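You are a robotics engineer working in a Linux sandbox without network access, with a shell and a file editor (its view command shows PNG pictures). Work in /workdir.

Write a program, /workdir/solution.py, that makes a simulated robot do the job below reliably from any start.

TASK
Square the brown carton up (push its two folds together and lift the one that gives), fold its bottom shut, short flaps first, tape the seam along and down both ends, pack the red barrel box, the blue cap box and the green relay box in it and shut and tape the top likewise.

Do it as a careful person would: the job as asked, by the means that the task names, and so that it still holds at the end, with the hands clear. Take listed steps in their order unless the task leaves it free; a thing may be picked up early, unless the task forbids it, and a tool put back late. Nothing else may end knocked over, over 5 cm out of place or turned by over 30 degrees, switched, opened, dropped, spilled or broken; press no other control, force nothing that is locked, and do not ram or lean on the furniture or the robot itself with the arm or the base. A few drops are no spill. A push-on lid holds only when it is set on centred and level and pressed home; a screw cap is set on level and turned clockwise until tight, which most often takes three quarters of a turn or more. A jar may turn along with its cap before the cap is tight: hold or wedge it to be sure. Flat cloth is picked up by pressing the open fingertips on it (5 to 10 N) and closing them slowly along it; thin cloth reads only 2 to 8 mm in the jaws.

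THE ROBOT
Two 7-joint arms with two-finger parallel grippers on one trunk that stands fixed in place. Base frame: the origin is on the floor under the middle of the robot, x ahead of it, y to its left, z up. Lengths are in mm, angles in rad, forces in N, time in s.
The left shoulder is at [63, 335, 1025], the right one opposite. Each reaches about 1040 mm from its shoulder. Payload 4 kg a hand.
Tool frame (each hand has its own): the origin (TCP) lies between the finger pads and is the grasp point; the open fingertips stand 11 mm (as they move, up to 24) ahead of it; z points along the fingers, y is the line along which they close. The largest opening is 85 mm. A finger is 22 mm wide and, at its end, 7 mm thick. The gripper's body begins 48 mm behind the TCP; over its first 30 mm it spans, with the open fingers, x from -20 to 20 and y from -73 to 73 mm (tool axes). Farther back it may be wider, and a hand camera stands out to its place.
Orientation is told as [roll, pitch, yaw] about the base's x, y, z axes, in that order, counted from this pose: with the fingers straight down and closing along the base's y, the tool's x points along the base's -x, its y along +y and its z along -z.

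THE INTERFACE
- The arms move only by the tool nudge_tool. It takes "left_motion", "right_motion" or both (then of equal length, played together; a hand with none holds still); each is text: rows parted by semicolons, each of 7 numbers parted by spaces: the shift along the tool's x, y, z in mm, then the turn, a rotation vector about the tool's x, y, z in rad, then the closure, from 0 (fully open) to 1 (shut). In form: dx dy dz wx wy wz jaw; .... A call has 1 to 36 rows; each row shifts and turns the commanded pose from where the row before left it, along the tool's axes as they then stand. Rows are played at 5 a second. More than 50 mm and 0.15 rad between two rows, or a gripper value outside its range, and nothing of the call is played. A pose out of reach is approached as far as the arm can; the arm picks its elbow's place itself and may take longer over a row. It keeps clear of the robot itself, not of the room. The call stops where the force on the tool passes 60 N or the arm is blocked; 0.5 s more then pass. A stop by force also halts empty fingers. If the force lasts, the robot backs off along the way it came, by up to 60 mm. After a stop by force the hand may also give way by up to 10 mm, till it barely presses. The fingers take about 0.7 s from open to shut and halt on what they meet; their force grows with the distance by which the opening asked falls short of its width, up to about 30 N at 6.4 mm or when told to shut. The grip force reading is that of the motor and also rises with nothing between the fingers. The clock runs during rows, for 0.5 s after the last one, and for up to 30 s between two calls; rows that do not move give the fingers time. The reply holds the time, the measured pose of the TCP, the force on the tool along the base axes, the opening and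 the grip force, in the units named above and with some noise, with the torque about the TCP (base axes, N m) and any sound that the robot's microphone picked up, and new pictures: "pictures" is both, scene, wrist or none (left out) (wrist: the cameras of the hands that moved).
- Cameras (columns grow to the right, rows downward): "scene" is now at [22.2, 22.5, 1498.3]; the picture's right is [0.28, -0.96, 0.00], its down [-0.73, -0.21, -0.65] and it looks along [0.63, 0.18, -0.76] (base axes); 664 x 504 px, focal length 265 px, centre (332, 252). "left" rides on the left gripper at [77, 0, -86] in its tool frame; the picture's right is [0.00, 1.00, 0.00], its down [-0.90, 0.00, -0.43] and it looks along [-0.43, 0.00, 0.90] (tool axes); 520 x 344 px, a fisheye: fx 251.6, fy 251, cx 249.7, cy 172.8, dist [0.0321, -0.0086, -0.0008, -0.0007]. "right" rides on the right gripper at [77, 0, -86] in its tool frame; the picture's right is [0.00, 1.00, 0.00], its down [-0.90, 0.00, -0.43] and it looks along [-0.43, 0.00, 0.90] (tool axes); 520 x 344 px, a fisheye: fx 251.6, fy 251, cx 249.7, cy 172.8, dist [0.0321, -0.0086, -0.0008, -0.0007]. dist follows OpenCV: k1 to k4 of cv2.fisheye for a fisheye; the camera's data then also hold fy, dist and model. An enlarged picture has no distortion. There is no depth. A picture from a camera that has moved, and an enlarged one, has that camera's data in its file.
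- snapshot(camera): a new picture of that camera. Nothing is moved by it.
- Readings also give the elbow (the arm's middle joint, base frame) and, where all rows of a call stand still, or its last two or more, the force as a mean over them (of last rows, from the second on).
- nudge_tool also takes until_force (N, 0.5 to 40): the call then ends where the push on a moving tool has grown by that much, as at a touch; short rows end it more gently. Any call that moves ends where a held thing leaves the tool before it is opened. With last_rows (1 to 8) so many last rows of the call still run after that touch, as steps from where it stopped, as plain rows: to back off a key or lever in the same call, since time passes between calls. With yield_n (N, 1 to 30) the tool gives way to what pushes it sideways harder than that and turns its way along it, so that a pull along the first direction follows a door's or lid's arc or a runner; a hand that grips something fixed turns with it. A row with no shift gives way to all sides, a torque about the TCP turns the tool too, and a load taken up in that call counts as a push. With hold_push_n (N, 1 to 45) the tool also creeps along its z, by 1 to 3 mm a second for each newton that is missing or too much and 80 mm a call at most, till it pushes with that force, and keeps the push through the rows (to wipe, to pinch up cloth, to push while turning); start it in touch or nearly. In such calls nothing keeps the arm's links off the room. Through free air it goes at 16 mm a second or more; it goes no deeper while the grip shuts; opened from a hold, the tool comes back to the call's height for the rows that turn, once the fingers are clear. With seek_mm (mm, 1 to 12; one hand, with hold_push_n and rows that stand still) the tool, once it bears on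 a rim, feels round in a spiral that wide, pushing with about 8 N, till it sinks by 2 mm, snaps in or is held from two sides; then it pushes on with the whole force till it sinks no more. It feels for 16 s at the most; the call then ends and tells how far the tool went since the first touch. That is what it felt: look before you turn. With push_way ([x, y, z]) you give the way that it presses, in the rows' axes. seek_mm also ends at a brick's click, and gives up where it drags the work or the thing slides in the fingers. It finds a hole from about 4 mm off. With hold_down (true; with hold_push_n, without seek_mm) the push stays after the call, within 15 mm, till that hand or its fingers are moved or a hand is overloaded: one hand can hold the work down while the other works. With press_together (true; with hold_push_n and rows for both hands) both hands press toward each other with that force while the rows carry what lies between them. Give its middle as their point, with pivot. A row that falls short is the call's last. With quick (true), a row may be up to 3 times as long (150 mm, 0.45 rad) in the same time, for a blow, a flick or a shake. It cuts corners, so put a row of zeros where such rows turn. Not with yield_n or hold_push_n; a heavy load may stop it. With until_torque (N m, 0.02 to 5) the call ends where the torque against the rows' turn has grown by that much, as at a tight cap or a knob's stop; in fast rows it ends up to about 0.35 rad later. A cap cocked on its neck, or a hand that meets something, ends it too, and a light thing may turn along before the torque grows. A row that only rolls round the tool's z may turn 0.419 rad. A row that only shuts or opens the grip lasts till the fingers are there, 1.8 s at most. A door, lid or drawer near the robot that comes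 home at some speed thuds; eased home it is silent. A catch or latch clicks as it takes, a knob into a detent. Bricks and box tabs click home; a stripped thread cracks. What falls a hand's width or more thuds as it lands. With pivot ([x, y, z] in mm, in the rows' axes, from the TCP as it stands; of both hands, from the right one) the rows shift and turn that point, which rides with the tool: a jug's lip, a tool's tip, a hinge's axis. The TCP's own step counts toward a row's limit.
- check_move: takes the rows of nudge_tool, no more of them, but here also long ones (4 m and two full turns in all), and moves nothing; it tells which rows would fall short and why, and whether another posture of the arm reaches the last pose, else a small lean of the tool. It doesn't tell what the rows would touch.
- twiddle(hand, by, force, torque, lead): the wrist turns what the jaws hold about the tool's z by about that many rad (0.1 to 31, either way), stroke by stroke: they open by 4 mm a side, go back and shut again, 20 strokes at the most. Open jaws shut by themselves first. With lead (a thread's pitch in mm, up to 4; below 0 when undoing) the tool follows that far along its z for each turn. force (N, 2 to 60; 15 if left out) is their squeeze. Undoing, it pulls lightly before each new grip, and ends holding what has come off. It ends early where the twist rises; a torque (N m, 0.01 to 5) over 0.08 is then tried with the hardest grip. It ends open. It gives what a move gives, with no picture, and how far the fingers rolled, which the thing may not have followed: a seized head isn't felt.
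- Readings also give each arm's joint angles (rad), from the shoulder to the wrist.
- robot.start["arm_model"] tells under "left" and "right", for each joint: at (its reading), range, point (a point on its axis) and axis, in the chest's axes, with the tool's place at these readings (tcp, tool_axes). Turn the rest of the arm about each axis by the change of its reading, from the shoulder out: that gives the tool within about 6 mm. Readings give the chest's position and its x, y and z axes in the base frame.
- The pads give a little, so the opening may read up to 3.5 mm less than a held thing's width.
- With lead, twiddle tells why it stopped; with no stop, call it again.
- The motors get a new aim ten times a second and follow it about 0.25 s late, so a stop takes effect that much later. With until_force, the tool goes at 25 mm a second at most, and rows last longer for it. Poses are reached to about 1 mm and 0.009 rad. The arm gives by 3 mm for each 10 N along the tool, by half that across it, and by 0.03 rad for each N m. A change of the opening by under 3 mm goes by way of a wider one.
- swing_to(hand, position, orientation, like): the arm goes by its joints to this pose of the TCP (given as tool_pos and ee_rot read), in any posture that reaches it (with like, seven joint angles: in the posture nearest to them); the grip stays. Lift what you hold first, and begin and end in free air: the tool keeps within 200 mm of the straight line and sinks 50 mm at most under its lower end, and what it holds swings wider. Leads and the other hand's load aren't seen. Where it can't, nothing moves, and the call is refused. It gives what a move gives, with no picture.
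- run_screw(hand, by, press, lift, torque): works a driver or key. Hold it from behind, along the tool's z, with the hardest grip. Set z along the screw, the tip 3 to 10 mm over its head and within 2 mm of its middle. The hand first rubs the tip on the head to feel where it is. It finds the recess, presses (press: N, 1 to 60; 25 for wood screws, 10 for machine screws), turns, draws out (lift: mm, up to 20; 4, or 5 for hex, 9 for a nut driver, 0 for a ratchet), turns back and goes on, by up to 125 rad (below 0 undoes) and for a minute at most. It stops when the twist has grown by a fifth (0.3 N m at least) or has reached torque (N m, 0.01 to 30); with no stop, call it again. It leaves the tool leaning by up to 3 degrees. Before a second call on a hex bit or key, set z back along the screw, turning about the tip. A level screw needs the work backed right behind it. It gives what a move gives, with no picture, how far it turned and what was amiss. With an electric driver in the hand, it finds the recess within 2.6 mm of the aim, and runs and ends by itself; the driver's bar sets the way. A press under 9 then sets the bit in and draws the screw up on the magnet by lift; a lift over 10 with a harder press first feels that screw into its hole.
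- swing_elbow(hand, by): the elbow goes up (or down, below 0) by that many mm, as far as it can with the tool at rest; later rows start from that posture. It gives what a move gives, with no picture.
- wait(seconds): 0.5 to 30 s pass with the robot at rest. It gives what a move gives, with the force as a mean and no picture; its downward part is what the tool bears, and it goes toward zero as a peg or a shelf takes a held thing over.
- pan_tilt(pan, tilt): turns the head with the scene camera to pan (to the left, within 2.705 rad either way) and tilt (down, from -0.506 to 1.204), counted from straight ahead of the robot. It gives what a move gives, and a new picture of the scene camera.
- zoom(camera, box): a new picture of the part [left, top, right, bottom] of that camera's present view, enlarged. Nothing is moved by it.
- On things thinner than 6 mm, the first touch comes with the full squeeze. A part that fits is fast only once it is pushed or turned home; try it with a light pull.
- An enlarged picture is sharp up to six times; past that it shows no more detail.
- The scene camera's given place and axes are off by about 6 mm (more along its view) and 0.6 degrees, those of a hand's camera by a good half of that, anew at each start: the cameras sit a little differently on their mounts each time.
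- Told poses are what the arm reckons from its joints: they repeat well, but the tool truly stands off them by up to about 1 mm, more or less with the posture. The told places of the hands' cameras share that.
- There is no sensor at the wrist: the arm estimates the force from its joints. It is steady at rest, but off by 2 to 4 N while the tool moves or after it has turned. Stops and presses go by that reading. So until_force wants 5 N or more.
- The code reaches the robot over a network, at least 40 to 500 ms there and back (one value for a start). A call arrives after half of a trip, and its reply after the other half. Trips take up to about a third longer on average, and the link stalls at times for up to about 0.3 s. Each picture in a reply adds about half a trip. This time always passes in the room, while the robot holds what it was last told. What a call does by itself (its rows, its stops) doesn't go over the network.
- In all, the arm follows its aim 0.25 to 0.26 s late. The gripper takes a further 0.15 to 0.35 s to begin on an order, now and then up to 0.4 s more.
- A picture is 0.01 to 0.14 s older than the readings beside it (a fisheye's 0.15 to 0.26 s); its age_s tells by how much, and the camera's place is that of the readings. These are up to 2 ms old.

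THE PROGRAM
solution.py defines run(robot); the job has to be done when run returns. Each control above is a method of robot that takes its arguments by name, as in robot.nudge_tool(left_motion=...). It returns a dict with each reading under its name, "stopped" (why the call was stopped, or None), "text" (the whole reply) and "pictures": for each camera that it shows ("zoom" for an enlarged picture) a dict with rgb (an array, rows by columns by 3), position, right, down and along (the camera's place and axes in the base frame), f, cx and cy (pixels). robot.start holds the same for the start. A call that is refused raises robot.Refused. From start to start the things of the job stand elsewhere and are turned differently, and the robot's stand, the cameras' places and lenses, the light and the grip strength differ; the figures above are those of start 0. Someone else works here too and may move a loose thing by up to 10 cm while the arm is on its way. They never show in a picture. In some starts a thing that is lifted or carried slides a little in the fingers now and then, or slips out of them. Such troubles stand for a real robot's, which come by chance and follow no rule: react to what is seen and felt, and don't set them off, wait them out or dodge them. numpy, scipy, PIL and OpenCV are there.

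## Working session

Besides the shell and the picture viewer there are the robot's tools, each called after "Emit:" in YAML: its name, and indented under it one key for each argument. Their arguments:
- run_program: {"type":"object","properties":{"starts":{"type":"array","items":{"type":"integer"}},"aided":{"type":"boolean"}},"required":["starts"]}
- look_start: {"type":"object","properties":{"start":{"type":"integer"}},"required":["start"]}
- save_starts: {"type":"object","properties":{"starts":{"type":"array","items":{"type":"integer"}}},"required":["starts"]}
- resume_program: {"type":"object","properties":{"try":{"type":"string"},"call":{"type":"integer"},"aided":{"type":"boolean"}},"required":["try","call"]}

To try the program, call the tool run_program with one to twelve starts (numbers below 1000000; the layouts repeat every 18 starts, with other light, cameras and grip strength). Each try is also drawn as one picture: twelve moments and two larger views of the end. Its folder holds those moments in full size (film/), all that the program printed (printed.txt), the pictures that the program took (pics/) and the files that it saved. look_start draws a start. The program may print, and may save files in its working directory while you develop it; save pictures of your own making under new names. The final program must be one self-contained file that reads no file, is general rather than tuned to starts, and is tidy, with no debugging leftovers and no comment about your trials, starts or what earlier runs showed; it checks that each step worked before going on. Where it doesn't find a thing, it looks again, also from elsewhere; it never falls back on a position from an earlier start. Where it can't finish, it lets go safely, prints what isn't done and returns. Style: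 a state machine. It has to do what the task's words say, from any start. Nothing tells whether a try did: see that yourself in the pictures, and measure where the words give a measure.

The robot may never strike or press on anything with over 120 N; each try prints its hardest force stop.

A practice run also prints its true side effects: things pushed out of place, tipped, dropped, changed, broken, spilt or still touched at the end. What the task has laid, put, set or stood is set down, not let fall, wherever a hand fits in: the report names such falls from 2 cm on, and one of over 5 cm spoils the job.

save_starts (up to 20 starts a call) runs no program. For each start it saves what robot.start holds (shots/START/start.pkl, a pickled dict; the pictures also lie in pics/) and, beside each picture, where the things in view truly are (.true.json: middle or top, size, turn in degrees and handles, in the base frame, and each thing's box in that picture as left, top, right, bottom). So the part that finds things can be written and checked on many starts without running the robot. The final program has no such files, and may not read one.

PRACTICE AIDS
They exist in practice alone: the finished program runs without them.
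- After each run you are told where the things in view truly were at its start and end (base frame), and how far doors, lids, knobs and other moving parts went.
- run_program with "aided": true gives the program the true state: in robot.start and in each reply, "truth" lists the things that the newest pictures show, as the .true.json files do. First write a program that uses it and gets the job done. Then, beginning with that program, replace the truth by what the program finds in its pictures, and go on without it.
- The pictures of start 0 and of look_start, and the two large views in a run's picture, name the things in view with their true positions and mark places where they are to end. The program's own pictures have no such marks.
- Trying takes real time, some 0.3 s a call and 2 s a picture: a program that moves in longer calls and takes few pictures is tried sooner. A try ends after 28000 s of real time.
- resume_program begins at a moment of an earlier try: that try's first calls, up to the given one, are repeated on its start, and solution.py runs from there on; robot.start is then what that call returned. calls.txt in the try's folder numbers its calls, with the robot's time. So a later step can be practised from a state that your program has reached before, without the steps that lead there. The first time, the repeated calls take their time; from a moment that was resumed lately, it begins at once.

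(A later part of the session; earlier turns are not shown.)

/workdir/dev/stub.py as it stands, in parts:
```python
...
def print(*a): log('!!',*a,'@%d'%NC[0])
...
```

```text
truly, at the start (base frame, mm): brown carton middle [626.0, -5.0, 742.0], turned -75.0 degrees; red barrel box middle [527.0, 199.0, 755.0], turned -140.0 degrees; brown carton inside top [586.0, -16.0, 818.0], turned -75.0 degrees; blue cap box middle [683.0, 193.0, 758.0], turned 76.0 degrees; green relay box middle [681.0, 364.0, 756.0], turned 117.0 degrees; brown carton back bottom flap middle [583.0, -172.0, 751.0], turned to 0.0 degrees (shut 90.0, open 0.0); brown carton back wall middle [666.0, -149.0, 751.0], turned to 178.0 degrees (shut 90.0, open 0.0); brown carton front bottom flap middle [543.0, -28.0, 742.0], turned to 0.0 degrees (shut 90.0, open 0.0); brown carton left bottom flap middle [537.0, 7.0, 748.0], turned to 0.0 degrees (shut 90.0, open 0.0); red tape gun middle [659.0, -381.0, 769.0], turned 10.0 degrees; brown carton left wall middle [617.0, 29.0, 748.0], turned to 2.0 degrees (shut 90.0, open 0.0); brown carton back top flap middle [749.0, -126.0, 751.0], turned to 0.0 degrees (shut 90.0, open 0.0); brown carton left top flap middle [696.0, 51.0, 748.0], turned to 0.0 degrees (shut 90.0, open 0.0); brown carton front top flap middle [709.0, 18.0, 742.0], turned to 0.0 degrees (shut 90.0, open 0.0)
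truly, at the end (base frame, mm): brown carton middle [586.0, -6.0, 790.0], turned -10.0 degrees; red barrel box middle [497.0, -67.0, 762.0], turned 82.0 degrees; brown carton inside top [573.0, -82.0, 748.0], turned -10.0 degrees; blue cap box middle [652.0, -93.0, 765.0], turned -100.0 degrees; green relay box middle [574.0, -81.0, 760.0], turned -99.0 degrees; brown carton back top flap middle [569.0, -120.0, 838.0], turned to 90.2 degrees (shut 90.0, open 0.0); brown carton back wall middle [563.0, -158.0, 790.0], turned to 91.1 degrees (shut 90.0, open 0.0); brown carton left top flap middle [502.0, -69.0, 834.0], turned to 90.0 degrees (shut 90.0, open 0.0); red tape gun middle [663.0, -382.0, 769.0], turned 10.0 degrees; brown carton left wall middle [464.0, -63.0, 790.0], turned to 88.9 degrees (shut 90.0, open 0.0); brown carton right top flap middle [647.0, -95.0, 834.0], turned to 90.0 degrees (shut 90.0, open 0.0); brown carton front top flap middle [580.0, -44.0, 838.0], turned to 90.3 degrees (shut 90.0, open 0.0); brown carton back bottom flap middle [569.0, -120.0, 742.0], turned to 90.0 degrees (shut 90.0, open 0.0); brown carton left bottom flap middle [502.0, -69.0, 745.0], turned to 89.7 degrees (shut 90.0, open 0.0)
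truly, parts that move: brown carton back bottom flap turns from 90 (shut) to 0 (open) degrees: 0 at the start, 0 to 90.4 on the way, 90 at the end; brown carton back wall turns from 90 (shut) to 0 (open) degrees: 178 at the start, 45 to 178 on the way, 91.1 at the end; brown carton front bottom flap turns from 90 (shut) to 0 (open) degrees: 0 at the start, 0 to 90.4 on the way, 90 at the end; brown carton left bottom flap turns from 90 (shut) to 0 (open) degrees: 0 at the start, 0 to 146.7 on the way, 89.7 at the end; brown carton left wall turns from 90 (shut) to 0 (open) degrees: 2 at the start, 2 to 135 on the way, 88.9 at the end; brown carton back top flap turns from 90 (shut) to 0 (open) degrees: 0 at the start, -1.5 to 90.3 on the way, 90.2 at the end; brown carton left top flap turns from 90 (shut) to 0 (open) degrees: 0 at the start, 0 to 126.1 on the way, 90 at the end; brown carton front top flap turns from 90 (shut) to 0 (open) degrees: 0 at the start, -1.5 to 90.3 on the way, 90.3 at the end
take_box: the blue box has moved

start 9011: the program ran to its end; ended at 1234 s after 476 calls; force stops 0; side effects: none; picture: runs/107_start9011/film.png
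truly, at the start (base frame, mm): brown carton middle [575.0, 83.0, 742.0], turned -88.0 degrees; red barrel box middle [414.0, 363.0, 755.0], turned 124.0 degrees; brown carton inside top [533.0, 82.0, 818.0], turned -88.0 degrees; blue cap box middle [538.0, 273.0, 758.0], turned -45.0 degrees; green relay box middle [631.0, 390.0, 756.0], turned 80.0 degrees; brown carton back bottom flap middle [493.0, -69.0, 751.0], turned to 0.0 degrees (shut 90.0, open 0.0); brown carton front bottom flap middle [489.0, 81.0, 742.0], turned to 0.0 degrees (shut 90.0, open 0.0); brown carton left bottom flap middle [492.0, 116.0, 748.0], turned to 0.0 degrees (shut 90.0, open 0.0); brown carton back wall middle [580.0, -67.0, 751.0], turned to 178.0 degrees (shut 90.0, open 0.0); brown carton left wall middle [574.0, 118.0, 748.0], turned to 2.0 degrees (shut 90.0, open 0.0); brown carton back top flap middle [666.0, -64.0, 751.0], turned to 0.0 degrees (shut 90.0, open 0.0); brown carton front top flap middle [662.0, 86.0, 742.0], turned to 0.0 degrees (shut 90.0, open 0.0); brown carton left top flap middle [657.0, 121.0, 748.0], turned to 0.0 degrees (shut 90.0, open 0.0); red tape gun middle [559.0, -331.0, 769.0], turned 10.0 degrees
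truly, at the end (base frame, mm): brown carton middle [466.0, 30.0, 790.0], turned 7.0 degrees; red barrel box middle [399.0, -53.0, 762.0], turned -82.0 degrees; brown carton inside top [475.0, -46.0, 748.0], turned 7.0 degrees; blue cap box middle [555.0, -33.0, 765.0], turned -84.0 degrees; green relay box middle [477.0, -44.0, 760.0], turned -85.0 degrees; red tape gun middle [561.0, -329.0, 769.0], turned 9.0 degrees; brown carton back top flap middle [481.0, -85.0, 838.0], turned to 90.2 degrees (shut 90.0, open 0.0); brown carton back wall middle [485.0, -123.0, 790.0], turned to 90.6 degrees (shut 90.0, open 0.0); brown carton left top flap middle [403.0, -54.0, 834.0], turned to 90.0 degrees (shut 90.0, open 0.0); wide-bore barrel middle [550.0, -560.0, 752.0], turned -90.0 degrees; brown carton right top flap middle [549.0, -38.0, 834.0], turned to 90.0 degrees (shut 90.0, open 0.0); brown carton left wall middle [365.0, -59.0, 790.0], turned to 89.4 degrees (shut 90.0, open 0.0); brown carton front top flap middle [471.0, -8.0, 838.0], turned to 90.3 degrees (shut 90.0, open 0.0); brown carton back bottom flap middle [481.0, -85.0, 742.0], turned to 90.1 degrees (shut 90.0, open 0.0); wide-bore barrel middle [480.0, -630.0, 752.0], turned -10.0 degrees
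truly, parts that move: brown carton back bottom flap turns from 90 (shut) to 0 (open) degrees: 0 at the start, -0.1 to 90.5 on the way, 90.1 at the end; brown carton front bottom flap turns from 90 (shut) to 0 (open) degrees: 0 at the start, -0.3 to 90.6 on the way, 90.1 at the end; brown carton left bottom flap turns from 90 (shut) to 0 (open) degrees: 0 at the start, -0.2 to 155.4 on the way, 89.7 at the end; brown carton back wall turns from 90 (shut) to 0 (open) degrees: 178 at the start, 45 to 178 on the way, 90.6 at the end; brown carton left wall turns from 90 (shut) to 0 (open) degrees: 2 at the start, 2 to 135 on the way, 89.4 at the end; brown carton back top flap turns from 90 (shut) to 0 (open) degrees: 0 at the start, -1.5 to 90.3 on the way, 90.2 at the end; brown carton front top flap turns from 90 (shut) to 0 (open) degrees: 0 at the start, -2.1 to 90.3 on the way, 90.3 at the end; brown carton left top flap turns from 90 (shut) to 0 (open) degrees: 0 at the start, 0 to 124.6 on the way, 90 at the end

start 9012: the program ran to its end; ended at 1115 s after 483 calls; force stops 0; side effects: none; picture: runs/107_start9012/film.png
truly, at the start (base frame, mm): brown carton middle [543.0, -37.0, 742.0], turned -82.0 degrees; red barrel box middle [487.0, 283.0, 755.0], turned 91.0 degrees; brown carton inside top [502.0, -43.0, 818.0], turned -82.0 degrees; blue cap box middle [634.0, 300.0, 758.0], turned -160.0 degrees; green relay box middle [591.0, 153.0, 756.0], turned -147.0 degrees; brown carton left bottom flap middle [457.0, -13.0, 748.0], turned to 0.0 degrees (shut 90.0, open 0.0); brown carton front bottom flap middle [458.0, -49.0, 742.0], turned to 0.0 degrees (shut 90.0, open 0.0); brown carton back bottom flap middle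 [478.0, -197.0, 751.0], turned to 0.0 degrees (shut 90.0, open 0.0); brown carton left wall middle [539.0, -3.0, 748.0], turned to 2.0 degrees (shut 90.0, open 0.0); brown carton back wall middle [563.0, -186.0, 751.0], turned to 178.0 degrees (shut 90.0, open 0.0); brown carton left top flap middle [620.0, 8.0, 748.0], turned to 0.0 degrees (shut 90.0, open 0.0); brown carton front top flap middle [629.0, -26.0, 742.0], turned to 0.0 degrees (shut 90.0, open 0.0); brown carton back top flap middle [649.0, -174.0, 751.0], turned to 0.0 degrees (shut 90.0, open 0.0)
truly, at the end (base frame, mm): brown carton middle [465.0, -11.0, 790.0], turned 6.0 degrees; red barrel box middle [397.0, -94.0, 762.0], turned -83.0 degrees; brown carton inside top [473.0, -88.0, 748.0], turned 6.0 degrees; blue cap box middle [555.0, -79.0, 765.0], turned 94.0 degrees; green relay box middle [475.0, -88.0, 760.0], turned 96.0 degrees; brown carton back top flap middle [479.0, -126.0, 838.0], turned to 90.2 degrees (shut 90.0, open 0.0); brown carton back wall middle [483.0, -164.0, 790.0], turned to 91.0 degrees (shut 90.0, open 0.0); brown carton left top flap middle [401.0, -94.0, 834.0], turned to 90.0 degrees (shut 90.0, open 0.0); red tape gun middle [561.0, -429.0, 769.0], turned 10.0 degrees; brown carton right top flap middle [547.0, -81.0, 834.0], turned to 90.0 degrees (shut 90.0, open 0.0); brown carton front top flap middle [469.0, -49.0, 838.0], turned to 90.3 degrees (shut 90.0, open 0.0); brown carton left wall middle [363.0, -99.0, 790.0], turned to 89.0 degrees (shut 90.0, open 0.0); brown carton back bottom flap middle [479.0, -126.0, 742.0], turned to 90.0 degrees (shut 90.0, open 0.0); brown carton left bottom flap middle [401.0, -94.0, 745.0], turned to 89.7 degrees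 (shut 90.0, open 0.0); brown carton right wall middle [585.0, -77.0, 790.0], turned to 89.0 degrees (shut 90.0, open 0.0)
truly, parts that move: brown carton left bottom flap turns from 90 (shut) to 0 (open) degrees: 0 at the start, -0.1 to 147 on the way, 89.7 at the end; brown carton front bottom flap turns from 90 (shut) to 0 (open) degrees: 0 at the start, 0 to 90.4 on the way, 90 at the end; brown carton back bottom flap turns from 90 (shut) to 0 (open) degrees: 0 at the start, -0.2 to 90.4 on the way, 90 at the end; brown carton left wall turns from 90 (shut) to 0 (open) degrees: 2 at the start, 2 to 135 on the way, 89 at the end; brown carton back wall turns from 90 (shut) to 0 (open) degrees: 178 at the start, 45 to 178 on the way, 91 at the end; brown carton left top flap turns from 90 (shut) to 0 (open) degrees: 0 at the start, 0 to 127 on the way, 90 at the end; brown carton front top flap turns from 90 (shut) to 0 (open) degrees: 0 at the start, -3.9 to 90.3 on the way, 90.3 at the end; brown carton back top flap turns from 90 (shut) to 0 (open) degrees: 0 at the start, -1.5 to 90.3 on the way, 90.2 at the end

start 9014: the program ran to its end; ended at 1231 s after 497 calls; force stops 0; side effects: none; picture: runs/107_start9014/film.png
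truly, at the start (base frame, mm): brown carton middle [458.0, -50.0, 742.0], turned -99.0 degrees; red barrel box middle [501.0, 179.0, 755.0], turned 8.0 degrees; brown carton inside top [417.0, -44.0, 818.0], turned -99.0 degrees; blue cap box middle [470.0, 330.0, 758.0], turned 57.0 degrees; green relay box middle [652.0, 196.0, 756.0], turned 164.0 degrees; brown carton left wall middle [464.0, -16.0, 748.0], turned to 2.0 degrees (shut 90.0, open 0.0); brown carton back wall middle [435.0, -198.0, 751.0], turned to 178.0 degrees (shut 90.0, open 0.0); brown carton front bottom flap middle [373.0, -37.0, 742.0], turned to 0.0 degrees (shut 90.0, open 0.0); brown carton left bottom flap middle [383.0, -3.0, 748.0], turned to 0.0 degrees (shut 90.0, open 0.0); brown carton front top flap middle [544.0, -64.0, 742.0], turned to 0.0 degrees (shut 90.0, open 0.0); brown carton left top flap middle [545.0, -29.0, 748.0], turned to 0.0 degrees (shut 90.0, open 0.0); brown carton back bottom flap middle [350.0, -185.0, 751.0], turned to 0.0 degrees (shut 90.0, open 0.0); brown carton back top flap middle [520.0, -212.0, 751.0], turned to 0.0 degrees (shut 90.0, open 0.0); leaflet middle [772.0, -105.0, 873.0], turned -86.0 degrees; red tape gun middle [459.0, -431.0, 769.0], turned 10.0 degrees
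truly, at the end (base frame, mm): brown carton middle [346.0, -14.0, 790.0], turned 23.0 degrees; red barrel box middle [302.0, -114.0, 762.0], turned -65.0 degrees; brown carton inside top [376.0, -85.0, 748.0], turned 23.0 degrees; blue cap box middle [446.0, -50.0, 765.0], turned -67.0 degrees; green relay box middle [374.0, -83.0, 760.0], turned 114.0 degrees; red tape gun middle [459.0, -429.0, 769.0], turned 10.0 degrees; brown carton back top flap middle [388.0, -121.0, 838.0], turned to 90.2 degrees (shut 90.0, open 0.0); brown carton back wall middle [403.0, -157.0, 790.0], turned to 88.9 degrees (shut 90.0, open 0.0); brown carton left top flap middle [307.0, -115.0, 834.0], turned to 90.0 degrees (shut 90.0, open 0.0); brown carton right top flap middle [442.0, -56.0, 834.0], turned to 90.0 degrees (shut 90.0, open 0.0); brown carton front top flap middle [361.0, -49.0, 838.0], turned to 90.3 degrees (shut 90.0, open 0.0); brown carton left wall middle [272.0, -129.0, 790.0], turned to 91.1 degrees (shut 90.0, open 0.0); brown carton back bottom flap middle [388.0, -121.0, 742.0], turned to 90.1 degrees (shut 90.0, open 0.0); brown carton right wall middle [478.0, -41.0, 790.0], turned to 91.1 degrees (shut 90.0, open 0.0); brown carton left bottom flap middle [307.0, -115.0, 745.0], turned to 89.8 degrees (shut 90.0, open 0.0)
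truly, parts that move: brown carton left wall turns from 90 (shut) to 0 (open) degrees: 2 at the start, 2 to 135 on the way, 91.1 at the end; brown carton back wall turns from 90 (shut) to 0 (open) degrees: 178 at the start, 45 to 178 on the way, 88.9 at the end; brown carton front bottom flap turns from 90 (shut) to 0 (open) degrees: 0 at the start, -0.5 to 90.4 on the way, 90.1 at the end; brown carton left bottom flap turns from 90 (shut) to 0 (open) degrees: 0 at the start, 0 to 148 on the way, 89.8 at the end; brown carton front top flap turns from 90 (shut) to 0 (open) degrees: 0 at the start, -2.1 to 90.4 on the way, 90.3 at the end; brown carton left top flap turns from 90 (shut) to 0 (open) degrees: 0 at the start, 0 to 126.4 on the way, 90 at the end; brown carton back bottom flap turns from 90 (shut) to 0 (open) degrees: 0 at the start, -0.1 to 90.4 on the way, 90.1 at the end; brown carton back top flap turns from 90 (shut) to 0 (open) degrees: 0 at the start, -1.2 to 90.3 on the way, 90.2 at the end

start 9016: the program ran to its end; ended at 1192 s after 480 calls; force stops 0; side effects: none; picture: runs/107_start9016/film.png
truly, at the start (base frame, mm): brown carton middle [531.0, 34.0, 742.0], turned -111.0 degrees; red barrel box middle [466.0, 266.0, 755.0], turned 100.0 degrees; brown carton inside top [492.0, 49.0, 818.0], turned -111.0 degrees; blue cap box middle [579.0, 229.0, 758.0], turned -95.0 degrees; green relay box middle [692.0, 207.0, 756.0], turned -34.0 degrees; brown carton back wall middle [478.0, -106.0, 751.0], turned to 178.0 degrees (shut 90.0, open 0.0); brown carton back bottom flap middle [397.0, -75.0, 751.0], turned to 0.0 degrees (shut 90.0, open 0.0); brown carton back top flap middle [558.0, -137.0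, 751.0], turned to 0.0 degrees (shut 90.0, open 0.0); brown carton front bottom flap middle [451.0, 65.0, 742.0], turned to 0.0 degrees (shut 90.0, open 0.0); brown carton left wall middle [544.0, 67.0, 748.0], turned to 2.0 degrees (shut 90.0, open 0.0); brown carton left bottom flap middle [467.0, 97.0, 748.0], turned to 0.0 degrees (shut 90.0, open 0.0); brown carton front top flap middle [612.0, 3.0, 742.0], turned to 0.0 degrees (shut 90.0, open 0.0); brown carton left top flap middle [621.0, 37.0, 748.0], turned to 0.0 degrees (shut 90.0, open 0.0)
truly, at the end (base frame, mm): brown carton middle [462.0, -6.0, 790.0], turned 7.0 degrees; red barrel box middle [393.0, -90.0, 762.0], turned -81.0 degrees; brown carton inside top [471.0, -82.0, 748.0], turned 7.0 degrees; blue cap box middle [550.0, -72.0, 765.0], turned 96.0 degrees; green relay box middle [472.0, -83.0, 760.0], turned -83.0 degrees; brown carton back top flap middle [476.0, -121.0, 838.0], turned to 90.2 degrees (shut 90.0, open 0.0); brown carton back wall middle [480.0, -159.0, 790.0], turned to 90.3 degrees (shut 90.0, open 0.0); red tape gun middle [561.0, -429.0, 769.0], turned 10.0 degrees; brown carton left top flap middle [398.0, -91.0, 834.0], turned to 90.0 degrees (shut 90.0, open 0.0); brown carton right top flap middle [544.0, -74.0, 834.0], turned to 90.0 degrees (shut 90.0, open 0.0); brown carton front top flap middle [466.0, -44.0, 838.0], turned to 90.3 degrees (shut 90.0, open 0.0); brown carton left wall middle [360.0, -95.0, 790.0], turned to 89.7 degrees (shut 90.0, open 0.0); brown carton back bottom flap middle [476.0, -121.0, 742.0], turned to 90.0 degrees (shut 90.0, open 0.0); brown carton left bottom flap middle [398.0, -91.0, 745.0], turned to 89.7 degrees (shut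 90.0, open 0.0); brown carton right wall middle [582.0, -69.0, 790.0], turned to 89.7 degrees (shut 90.0, open 0.0)
truly, parts that move: brown carton back wall turns from 90 (shut) to 0 (open) degrees: 178 at the start, 45 to 178 on the way, 90.3 at the end; brown carton back bottom flap turns from 90 (shut) to 0 (open) degrees: 0 at the start, 0 to 90.4 on the way, 90 at the end; brown carton back top flap turns from 90 (shut) to 0 (open) degrees: 0 at the start, -1.5 to 90.3 on the way, 90.2 at the end; brown carton front bottom flap turns from 90 (shut) to 0 (open) degrees: 0 at the start, 0 to 90.4 on the way, 90 at the end; brown carton left wall turns from 90 (shut) to 0 (open) degrees: 2 at the start, 2 to 135 on the way, 89.7 at the end; brown carton left bottom flap turns from 90 (shut) to 0 (open) degrees: 0 at the start, -0.1 to 142.2 on the way, 89.7 at the end; brown carton front top flap turns from 90 (shut) to 0 (open) degrees: 0 at the start, -2.5 to 90.3 on the way, 90.3 at the end; brown carton left top flap turns from 90 (shut) to 0 (open) degrees: 0 at the start, 0 to 126.9 on the way, 90 at the end

start 9017: the program ran to its end; ended at 1124 s after 481 calls; force stops 0; side effects: none; picture: runs/107_start9017/film.png
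truly, at the start (base frame, mm): brown carton middle [586.0, -57.0, 742.0], turned -106.0 degrees; red barrel box middle [476.0, 281.0, 755.0], turned 37.0 degrees; brown carton inside top [545.0, -46.0, 818.0], turned -106.0 degrees; blue cap box middle [609.0, 271.0, 758.0], turned 152.0 degrees; green relay box middle [622.0, 111.0, 756.0], turned 76.0 degrees; brown carton back wall middle [545.0, -202.0, 751.0], turned to 178.0 degrees (shut 90.0, open 0.0); brown carton back bottom flap middle [462.0, -179.0, 751.0], turned to 0.0 degrees (shut 90.0, open 0.0); brown carton front bottom flap middle [502.0, -34.0, 742.0], turned to 0.0 degrees (shut 90.0, open 0.0); brown carton left wall middle [595.0, -24.0, 748.0], turned to 2.0 degrees (shut 90.0, open 0.0); brown carton left bottom flap middle [516.0, -2.0, 748.0], turned to 0.0 degrees (shut 90.0, open 0.0); brown carton back top flap middle [629.0, -225.0, 751.0], turned to 0.0 degrees (shut 90.0, open 0.0); brown carton front top flap middle [669.0, -81.0, 742.0], turned to 0.0 degrees (shut 90.0, open 0.0); brown carton left top flap middle [674.0, -46.0, 748.0], turned to 0.0 degrees (shut 90.0, open 0.0); leaflet middle [869.0, -90.0, 873.0], turned -90.0 degrees; red tape gun middle [559.0, -431.0, 769.0], turned 10.0 degrees
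truly, at the end (base frame, mm): brown carton middle [465.0, -9.0, 790.0], turned 6.0 degrees; red barrel box middle [397.0, -92.0, 762.0], turned -82.0 degrees; brown carton inside top [474.0, -86.0, 748.0], turned 6.0 degrees; blue cap box middle [553.0, -72.0, 765.0], turned 96.0 degrees; green relay box middle [474.0, -83.0, 760.0], turned -83.0 degrees; brown carton back top flap middle [479.0, -124.0, 838.0], turned to 90.2 degrees (shut 90.0, open 0.0); brown carton back wall middle [483.0, -162.0, 790.0], turned to 90.3 degrees (shut 90.0, open 0.0); brown carton left top flap middle [401.0, -94.0, 834.0], turned to 90.0 degrees (shut 90.0, open 0.0); red tape gun middle [563.0, -431.0, 769.0], turned 10.0 degrees; brown carton right top flap middle [547.0, -77.0, 834.0], turned to 90.0 degrees (shut 90.0, open 0.0); brown carton front top flap middle [469.0, -47.0, 838.0], turned to 90.3 degrees (shut 90.0, open 0.0); brown carton left wall middle [363.0, -98.0, 790.0], turned to 89.7 degrees (shut 90.0, open 0.0); brown carton back bottom flap middle [479.0, -124.0, 742.0], turned to 90.1 degrees (shut 90.0, open 0.0); brown carton left bottom flap middle [401.0, -94.0, 745.0], turned to 89.8 degrees (shut 90.0, open 0.0); brown carton right wall middle [585.0, -73.0, 790.0], turned to 89.7 degrees (shut 90.0, open 0.0)
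truly, parts that move: brown carton back wall turns from 90 (shut) to 0 (open) degrees: 178 at the start, 45 to 178 on the way, 90.3 at the end; brown carton back bottom flap turns from 90 (shut) to 0 (open) degrees: 0 at the start, -0.3 to 90.4 on the way, 90.1 at the end; brown carton front bottom flap turns from 90 (shut) to 0 (open) degrees: 0 at the start, 0 to 90.4 on the way, 90.1 at the end; brown carton left wall turns from 90 (shut) to 0 (open) degrees: 2 at the start, 2 to 135 on the way, 89.7 at the end; brown carton left bottom flap turns from 90 (shut) to 0 (open) degrees: 0 at the start, -0.2 to 150 on the way, 89.8 at the end; brown carton back top flap turns from 90 (shut) to 0 (open) degrees: 0 at the start, -1 to 90.3 on the way, 90.2 at the end; brown carton front top flap turns from 90 (shut) to 0 (open) degrees: 0 at the start, -2.1 to 90.3 on the way, 90.3 at the end; brown carton left top flap turns from 90 (shut) to 0 (open) degrees: 0 at the start, 0 to 126.1 on the way, 90 at the end
```

```bash
cd /workdir && diff solution.py bak/solution107.py && echo same && wc solution.py && python3 dev/legs.py 107; cp pics/m.png pics/legs107.png; python3 dev/ends.py 107; cp pics/m.png pics/ends107.png; cat dev/legs.py dev/ends.py
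```

```text
same
 1688  9531 81096 solution.py
"""end walls rectified to scale (1 px = 1 mm): bottom near, bottom far, top near, top far; tick = 50 mm under the edge"""
exec(open('/workdir/dev/replay.py').read())
ims=[]
def wall(v,c,sign):
    end=HALF_LENGTH+SKIN; ys=np.arange(-80,80.); zs=np.arange(10,-100.,-1)
    P=c.top(sign*end,0,0)+zs[:,None,None]*UP+ys[None,:,None]*(c.frame()@LEFT)
    im=v.colours_at(P); ref=np.median(im[25:85,np.r_[20:45,115:140]],axis=(0,1))
    im=np.uint8(np.clip(128+330*np.log((im+.01)/(ref+.01)),0,255)); im[60,:14]=im[60,-14:]=(255,255,0); im[:,0]=0; im[0]=0; return im
for D in sorted(glob.glob('/workdir/runs/%s*'%sys.argv[1])):
    Z=sorted(glob.glob(D+'/pics/*zoom.png'),key=lambda f:int(f.split('/')[-1].split('_')[0])); J=[json.load(open(f[:-3]+'json')) for f in Z]
    far=[k for k,j in enumerate(J) if j['position'][2]<1200 and j['along'][1]>.1 and j['along'][0]<-.25 and j['along'][2]<-.75 and J[k-1]['position'][2]>1300 and j['position'][1]>-200]
    row=[]
    for k,stance in zip([far[0],far[-1]] if len(far)>1 else far,('inverted','upright')):
        p=pic(Z[k]); h=View(p,light_in(p),np.zeros(6)); p=pic(Z[k-1]); s=View(p,light_in(p),np.zeros(6))
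        a=np.degrees(np.arctan2(h.R[0][1],h.R[0][0]))+90
        c=s.fit([Carton(stance,vec(*(h.eye-turn(UP,a)@vec(190,-32,0))[:2],TABLE),a,0,90,90)])
        c2=c._replace(place=vec(*(h.eye-turn(UP,a)@vec(190,-32,0))[:2],TABLE),yaw=a)
        row+=[wall(s,c,-1),wall(h,c2 if distance(c,c2)<25 else c,1)]
    row+=[np.zeros((110,160,3),np.uint8)]*(4-len(row)); row=np.hstack(row+[np.zeros((110,20,3),np.uint8)]); cv2.putText(row,D.split('start')[-1],(2,104),0,.45,(255,255,0),1); ims.append(row)
ims+=[0*ims[0]]*(len(ims)%2)
Image.fromarray(np.vstack([np.hstack(ims[k:k+2]) for k in range(0,len(ims),2)])).save('/workdir/pics/m.png')
"""montage of the tape inspections (bottom near, bottom far, top near, top far) of each try of a run"""
import sys,glob,json,numpy as np,cv2
from PIL import Image
ims=[]
for D in sorted(glob.glob('/workdir/runs/%s*'%sys.argv[1])):
    Z=sorted(glob.glob(D+'/pics/*zoom.png'),key=lambda f:int(f.split('/')[-1].split('_')[0])); J=[json.load(open(f[:-3]+'json')) for f in Z]
    far=[k for k,j in enumerate(J) if j['position'][2]<1200 and j['along'][1]>.1 and j['along'][0]<-.25 and j['along'][2]<-.75 and J[k-1]['position'][2]>1300 and j['position'][1]>-200]
    pick=[far[0],far[-1]] if len(far)>1 else far
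    row=[]
    for k in pick:
        for i in (k-1,k):
            im=cv2.resize(np.array(Image.open(Z[i]).convert('RGB')),(170,129),interpolation=cv2.INTER_AREA); im=np.uint8(255*(im/255.)**.7); row.append(im)
    row+=[np.zeros((129,170,3),np.uint8)]*(4-len(row)); row=np.hstack(row); cv2.putText(row,D.split('start')[-1]+' n%d'%len(far),(2,12),0,.45,(255,255,0),1); ims.append(row)
ims+=[0*ims[0]]*(len(ims)%2)
Image.fromarray(np.vstack([np.hstack(ims[k:k+2]) for k in range(0,len(ims),2)])).save('/workdir/pics/m.png')
```

View /workdir/pics/legs107.png

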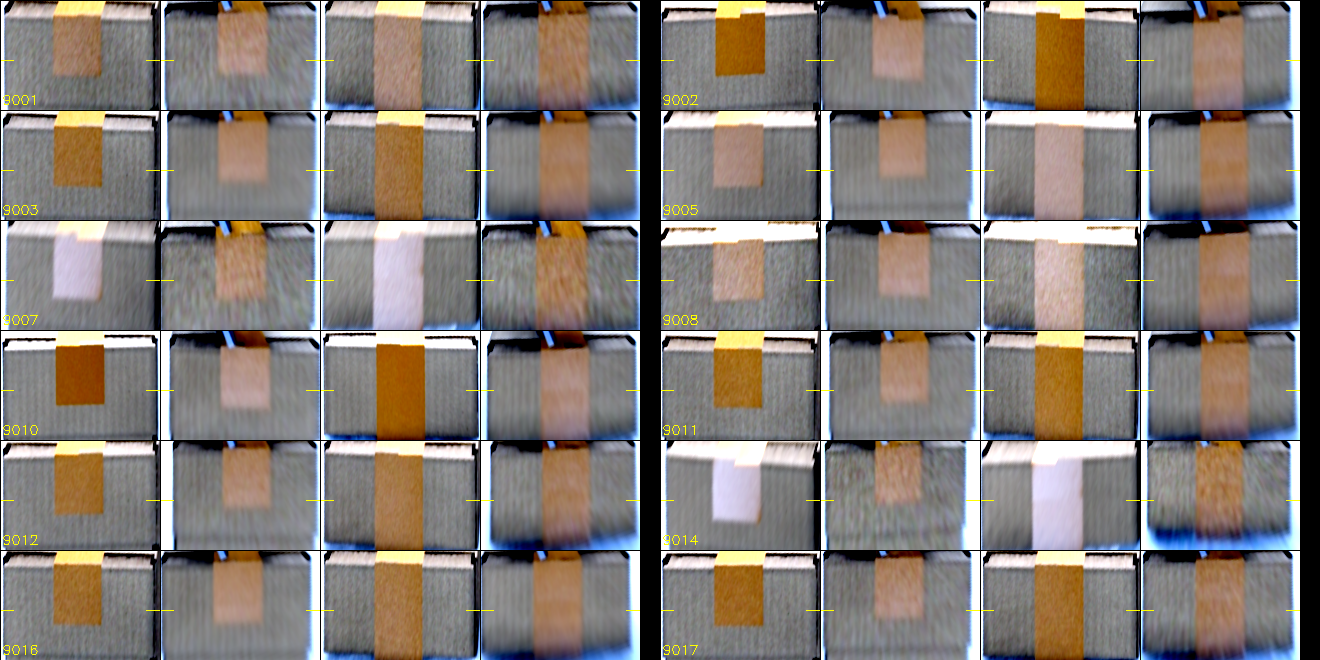

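View /workdir/pics/ends107.png

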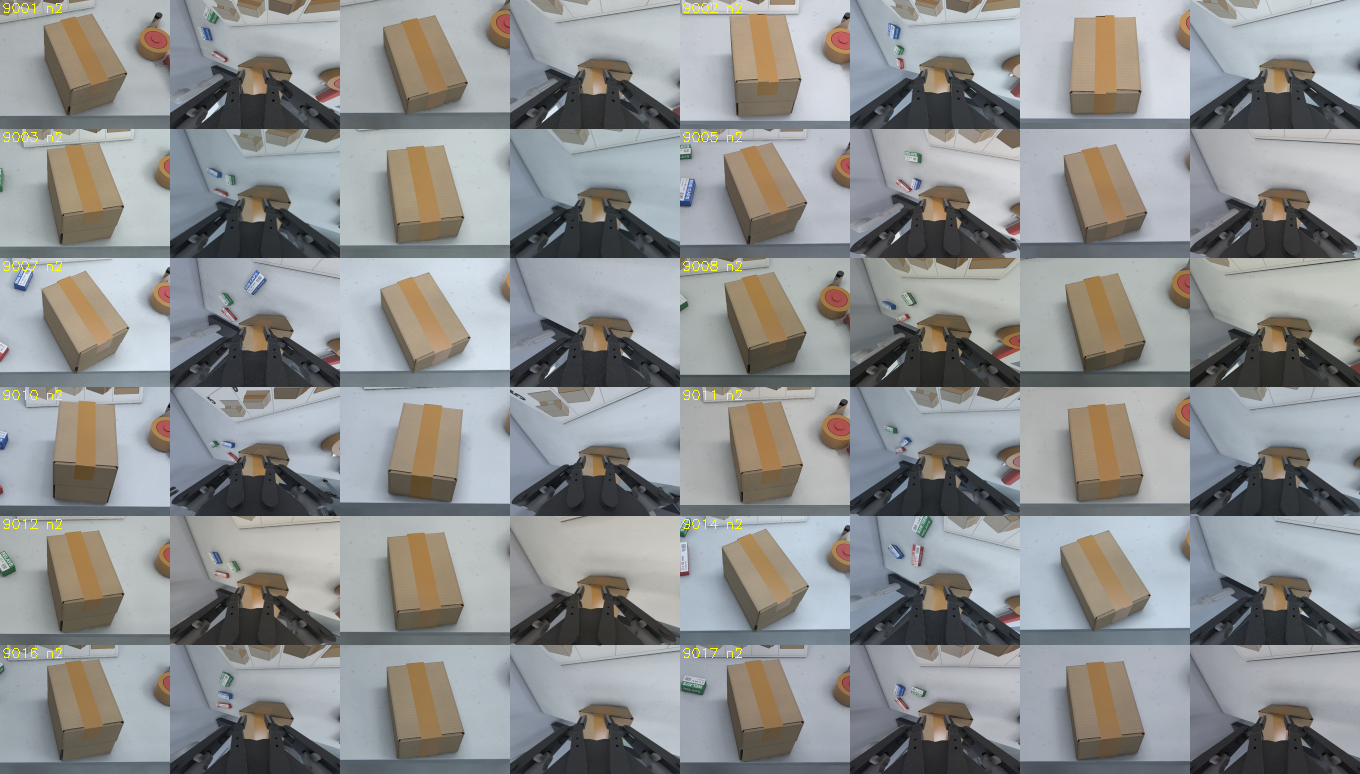

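```bash
cd /workdir && python3 -c "import ast;ast.parse(open('solution.py').read());print('parses')" && grep -n "^import\|^from" solution.py; grep -n -i "open(\|truth\|\.save(\|imwrite\|pickle\|debug\|trial\|start [0-9]\|TODO" solution.py; ls runs | grep '^107'; for d in runs/107*; do echo "== $d"; grep -i -n "slip\|moved\|not done\|again\|fell\|lost" $d/printed.txt | head -8; tail -n 2 $d/printed.txt | cut -c1-200; done; ls runs/107*9001*
```

```text
parses
7:import collections
8:import contextlib
9:import itertools
10:import re
11:from typing import NamedTuple
13:import cv2
14:import numpy as np
15:from scipy.optimize import least_squares, minimize
16:from scipy.spatial.transform import Rotation
107_start9001
107_start9002
107_start9003
107_start9005
107_start9007
107_start9008
107_start9010
107_start9011
107_start9012
107_start9014
107_start9016
107_start9017
== runs/107_start9001
1:lay_gun_down: the load slipped out of the right hand
2:pack_box: the load slipped out of the left hand
3:take_gun: the load slipped out of the right hand
take_gun: the load slipped out of the right hand
inspect_tape: the top is not wholly taped
== runs/107_start9002
== runs/107_start9003
== runs/107_start9005
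== runs/107_start9007
== runs/107_start9008
== runs/107_start9010
1:take_box: the blue box has moved
take_box: the blue box has moved
== runs/107_start9011
== runs/107_start9012
== runs/107_start9014
== runs/107_start9016
== runs/107_start9017
calls.txt
film
film.png
pics
printed.txt
solution.py
```

```bash
cd /workdir && sed -n 1,40p solution.py; echo ...; tail -n 75 solution.py
```

```text
"""Square a flat carton, tape its bottom, pack three boxes and tape its top.

The job is a state machine (class Job). Rig moves the arms, and Eyes finds
things by fitting their outlines to the pictures. Lengths are in mm and, but
for joint readings, angles are in degrees.
"""
import collections
import contextlib
import itertools
import re
from typing import NamedTuple

import cv2
import numpy as np
from scipy.optimize import least_squares, minimize
from scipy.spatial.transform import Rotation

HANDS = ('left', 'right')
SIDE = {'left': 1, 'right': -1}
TABLE = 740.0
SHUT = 1.0

# The carton, from the middle of its tube to the mid-planes of its panels.
HALF_LENGTH, HALF_WIDTH = 111.6, 76.6
SHORT_HINGE, LONG_HINGE = 44.0, 48.0
FOLD, SHORT_WALL = 110.0, 150.0
FLAP = 76.0
SKIN = 1.6
FLOOR = 7.2  # the height of the shut bottom, inside
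CREASE_TIME = 12  # seconds for which a fold is held so that it takes a set
SET = .6  # the share of a fold that then stays
TAPE_CONTRAST = .08

BOXES = {'red': (128, 45, 30), 'blue': (86, 45, 36), 'green': (76, 46, 33)}


def vec(*values):
    return np.array(values, float)


...
        goal = max((goal for goal in goals if goal.place[0] >= front), key=lambda goal: min(self.room_at(goal), 20))
        outward = self.carton.beyond(box.place)
        lean = unit(outward) if 0 < np.linalg.norm(outward) < 90 else -AHEAD
        press = tips_at(box.place + (box.size()[2] - 3) * UP, axes(-UP - .47 * lean, AHEAD), SHUT)
        rig.swing('left', press.moved(190 * UP))
        rig.go('left', press.moved(30 * UP), guard=15)
        self.eyes.confirm(box)
        rig.go('left', press, press.moved(goal.place - box.place), step=8)
        self.loose[0] = goal
        return self.take_box

    def look_inside(self):
        """Look in the carton for a box that is not on the table, and take it up again."""
        rig, box = self.rig, self.loose[0]
        rig.swing('left', self.in_carton(0, 200, .3).moved(-30 * AHEAD))
        view, floor = self.eyes.from_hand('left'), self.carton.place + FLOOR * UP
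        view.clear = view.draw(self.carton.solids(view.eye)[:1])
        if np.sum(view.mask(box.colour)) < 200 * view.scale(floor) ** 2:
            print(f'look_inside: the {box.name} is not to be seen')
            return self.take_box
        box = view.fit_near(floor + 20 * UP, 140, box._replace(place=floor).on_each_side())
        graspable = view.misfit(box) < 2 * Eyes.WORST_FIT and abs(wrap(box.yaw, 180)) < 35
        if graspable and self.visits[self.look_inside] < 3:
            y = (box.place - floor) @ self.carton.frame() @ AHEAD
            self.pick('left', box, self.in_carton(y, 0, .25), BOX_WIDTHS)
            return self.pack_box
        return self.count_packed()

    def pack_box(self):
        """Set the box down in the carton: the first on the right, the next on the left, the last between."""
        rig, y = self.rig, (-44, 44, 0)[len(self.packed)]
        over = self.in_carton(0, 185, SHUT)
        raised = rig.aim['left'].moved(UP * (over.p - rig.aim['left'].p)[2])
        rig.go('left', rig.within_reach('left', raised), over.moved(260 * LEFT), step=20)
        self.carton = self.eyes.find(self.carton)
        rig.go('left', self.in_carton(0, 185, SHUT), step=20)
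        rig.go('left', self.in_carton(.8 * y, 120, SHUT), guard=12)
        rig.go('left', self.in_carton(y, 60, SHUT), guard=12)
        rig.go('left', self.in_carton(y, -1, SHUT), touch=12)
        if (rig.aim['left'].p - self.in_carton(y, 0, SHUT).p)[2] > 22 and self.visits[self.pack_box] < 3:
            print('pack_box: another box is in the way')
            self.put_box_back()
            return self.make_room
        self.put('left', rig.aim['left'].moved(UP), jaw=.33)
        rig.go('left', rig.aim['left'].moved(36 * UP), self.in_carton(0, 70, .33), self.in_carton(0, 200, .33), step=15)
        return self.count_packed()

    def count_packed(self):
        self.packed.append(self.loose.pop(0))
        self.done(f'pack the {self.packed[-1].name}')
        return self.make_room if len(self.packed) == 2 else self.take_box

    def make_room(self):
        """Part the boxes with opening fingers, which does not push the carton away."""
        rig = self.rig
        self.look()
        rig.swing('left', self.in_carton(0, 200, .95))
        rig.go('left', self.in_carton(0, 70, .95), step=15)
        if not rig.go('left', self.in_carton(0, 4, .95), touch=20):
            rig.go('left', *(self.in_carton(0, reach_of_tips(jaw) - 20, jaw) for jaw in np.linspace(.8, 0, 9)))
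            rig.go('left', self.in_carton(0, 0, .33))
        rig.go('left', self.in_carton(0, 200, .33), step=20)
        return self.take_box

    def put_box_back(self):
        rig, grasp = self.rig, self.loose[0].grasp()
        self.park()
        rig.swing('left', grasp.gripping(SHUT).moved(80 * UP))
        rig.go('left', grasp.gripping(SHUT), touch=8)
        self.put('left', rig.aim['left'], jaw=grasp.jaw)


def run(robot):
    job = Job(robot)
    job.run(job.survey)
```

```bash
cd /workdir && diff solution.py bak/solution107.py && diff solution.py runs/107_start9001/solution.py && echo same; cat runs/107_start9001/printed.txt; wc -l runs/107*/calls.txt; ls runs/107_start9001/film; ls runs/107_start9001/pics | grep png | sort -n | tail -n 40 | tr '\n' ' '; echo; grep -n "def inspect_tape" -A32 solution.py; grep -n "    def run" -A50 solution.py; grep -n "def take_gun" -A25 solution.py
```

```text
same
lay_gun_down: the load slipped out of the right hand
pack_box: the load slipped out of the left hand
take_gun: the load slipped out of the right hand
inspect_tape: the top is not wholly taped
   620 runs/107_start9001/calls.txt
   477 runs/107_start9002/calls.txt
   483 runs/107_start9003/calls.txt
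   495 runs/107_start9005/calls.txt
   496 runs/107_start9007/calls.txt
   486 runs/107_start9008/calls.txt
   510 runs/107_start9010/calls.txt
   476 runs/107_start9011/calls.txt
   483 runs/107_start9012/calls.txt
   497 runs/107_start9014/calls.txt
   480 runs/107_start9016/calls.txt
   481 runs/107_start9017/calls.txt
  5984 total
00_0s.png
01_49s.png
02_92s.png
03_170s.png
04_285s.png
05_447s.png
06_596s.png
07_778s.png
08_962s.png
09_1180s.png
10_1266s.png
11_1455s.png
554_zoom.png 555_zoom.png 556_zoom.png 560_zoom.png 563_zoom.png 570_zoom.png 571_zoom.png 572_zoom.png 573_scene.png 574_zoom.png 577_right.png 578_zoom.png 579_scene.png 582_zoom.png 583_zoom.png 584_zoom.png 585_scene.png 586_zoom.png 589_right.png 590_zoom.png 591_scene.png 604_zoom.png 605_zoom.png 606_zoom.png 607_zoom.png 608_zoom.png 612_zoom.png 615_zoom.png 619_zoom.png 620_zoom.png 627_zoom.png 629_zoom.png 631_zoom.png 633_zoom.png 638_zoom.png 645_zoom.png 667_zoom.png 668_zoom.png 669_zoom.png 672_zoom.png 
1537:    def inspect_tape(self):
1538-        """See that tape covers the seam and runs down both ends; else tape again."""
1539-        carton, end = self.carton, HALF_LENGTH + SKIN
1540-        view, across = self.eyes.view_of([carton]), carton.frame() @ LEFT
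1541-        faintest = min(view.contrast(*carton.seam()),
1542-                       view.contrast(carton.top(-end, 0, -15), carton.top(-end, 0, -48), across))
1543-        if faintest > TAPE_CONTRAST:
1544-            behind = Pose(carton.top(end, 0, 45), carton.frame() @ axes(vec(0, .4, -1), AHEAD), .5)
1545-            self.rig.swing('right', behind.moved(50 * UP))
1546-            self.rig.go('right', self.rig.within_reach('right', behind))
1547-            view = self.eyes.from_hand('right')
1548-            faintest = view.contrast(carton.top(end, 0, -15), carton.top(end, 0, -48), across)
1549-            self.park()
1550-            self.harder = min(self.harder + 4 * (faintest <= TAPE_CONTRAST), 8)
1551-        if faintest <= TAPE_CONTRAST or carton.long < 70:
1552-            print(f'inspect_tape: the {self.upper_side()} is not wholly taped')
1553-            return self.take_gun
1554-        self.carton = carton._replace(short=90, long=90)
1555-        self.done(f'tape the {self.upper_side()}')
1556-        return None if self.packed else self.turn_over
1557-
1558-    # Packing.
1559-
1560-    def turn_over(self):
1561-        """Give the carton a quarter turn toward standing on its taped bottom."""
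1562-        carton = self.before_tumble = self.look()
1563-        if not -55 < carton.place[0] - self.turning_spot[0] < 18 or abs(carton.yaw) > 14:
1564-            self.slide(carton._replace(place=self.turning_spot, yaw=0))
1565-            return self.check_stance
1566-        place, frame, (_, half, height) = carton.place, carton.frame(), carton.extent()
1567-        roll = (510 - place[0]) / 9 + 45
1568-        self.hover(lambda h: squeeze_pose(h, place + 170 * UP, frame, half + 50, roll - 45, 60))
1569-        self.rig.both(lambda h: [squeeze_pose(h, place + height * UP, frame, half + gap, roll) for gap in (35, 15)])
996:    def run(self, state):
997-        setbacks = 0
998-        while state and setbacks < self.MOST_SETBACKS and self.visits[state] < self.MOST_VISITS:
999-            working = state != self.recover
1000-            self.visits[state] += working
1001-            try:
1002-                state = state()
1003-                setbacks *= not working
1004-            except Trouble as trouble:
1005-                print(f'{state.__name__}: {trouble}')
1006-                if working:
1007-                    self.interrupted = state
1008-                state, setbacks = self.recover, setbacks + 1
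1009-        if state:
1010-            self.give_up()
1011-
1012-    def done(self, step):
1013-        if step in self.to_do:
1014-            self.to_do.remove(step)
1015-            self.visits.clear()
1016-            self.eyes.lenience = 0
1017-
1018-    def upper_side(self):
1019-        return 'top' if self.packed else 'bottom'
1020-
1021-    def recover(self):
1022-        """Free the hands after a trouble, and choose the state to go on from."""
1023-        self.back_off()
1024-        if self.rig.held['right']:
1025-            return self.lay_gun_down
1026-        if self.rig.held['left']:
1027-            return self.pack_box
1028-        return {self.square: self.check_stance, self.turn_over: self.check_stance,
1029-                self.tape: self.fetch_gun, self.lay_gun_down: self.fetch_gun, self.free_gun: self.fetch_gun,
1030-                self.tip_gun: self.fetch_gun, self.flip_gun: self.fetch_gun,
1031-                self.drag_box: self.take_box, self.pack_box: self.take_box,
1032-                self.look_inside: self.take_box}.get(self.interrupted, self.interrupted)
1033-
1034-    def give_up(self):
1035-        """Put down what the hands hold, take them clear, and tell what is not done."""
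1036-        steps = [self.back_off, self.rig.held['right'] and self.lay_gun_down,
1037-                 self.rig.held['left'] and self.put_box_back, self.set_down, self.park]
1038-        for step in filter(None, steps):
1039-            try:
1040-                step()
1041-            except Trouble as trouble:
1042-                print(f'{step.__name__}: {trouble}')
1043-        if self.gun_astray:
1044-            self.to_do.append('put the tape gun back')
1045-        print('Not done:', ', '.join(self.to_do))
1046-
1458:    def take_gun(self):
1459-        """Grip the gun's handle, and raise it with its roller down."""
1460-        self.look('shear', 'long')
1461-        if not self.stands_to_tape():
1462-            self.slide(self.taping_pose())
1463-            return self.take_gun
1464-        if not self.gun_is_home() or self.gun.roll:
1465-            return self.fetch_gun
1466-        path = gun_raising(self.gun, 1)
1467-        self.pick('right', self.gun, path[0].gripping(.4), GUN_WIDTHS)
1468-        self.hub = self.eyes.hub()
1469-        self.rig.go('right', *path, step=12)
1470-        return self.tape
1471-
1472-    def check_gun(self):
1473-        if np.sum(self.eyes.hub() != self.hub) > .25 * np.sum(self.hub):
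1474-            raise Trouble('the tape gun has slid in the fingers')
1475-
1476-    def tape(self):
1477-        """Roll tape up the far end, along the seam and down the near end, and cut it there."""
1478-        rig, carton, frame = self.rig, self.carton, self.carton.frame()
1479-        wall = HALF_LENGTH + SKIN + ROLLER_RADIUS
1480-
1481-        def at(x, z, lean, y=0):
1482-            return gun_pose(carton.top(x, y, z), frame @ turn(LEFT, lean) @ GUN_UPRIGHT)
1483-
```

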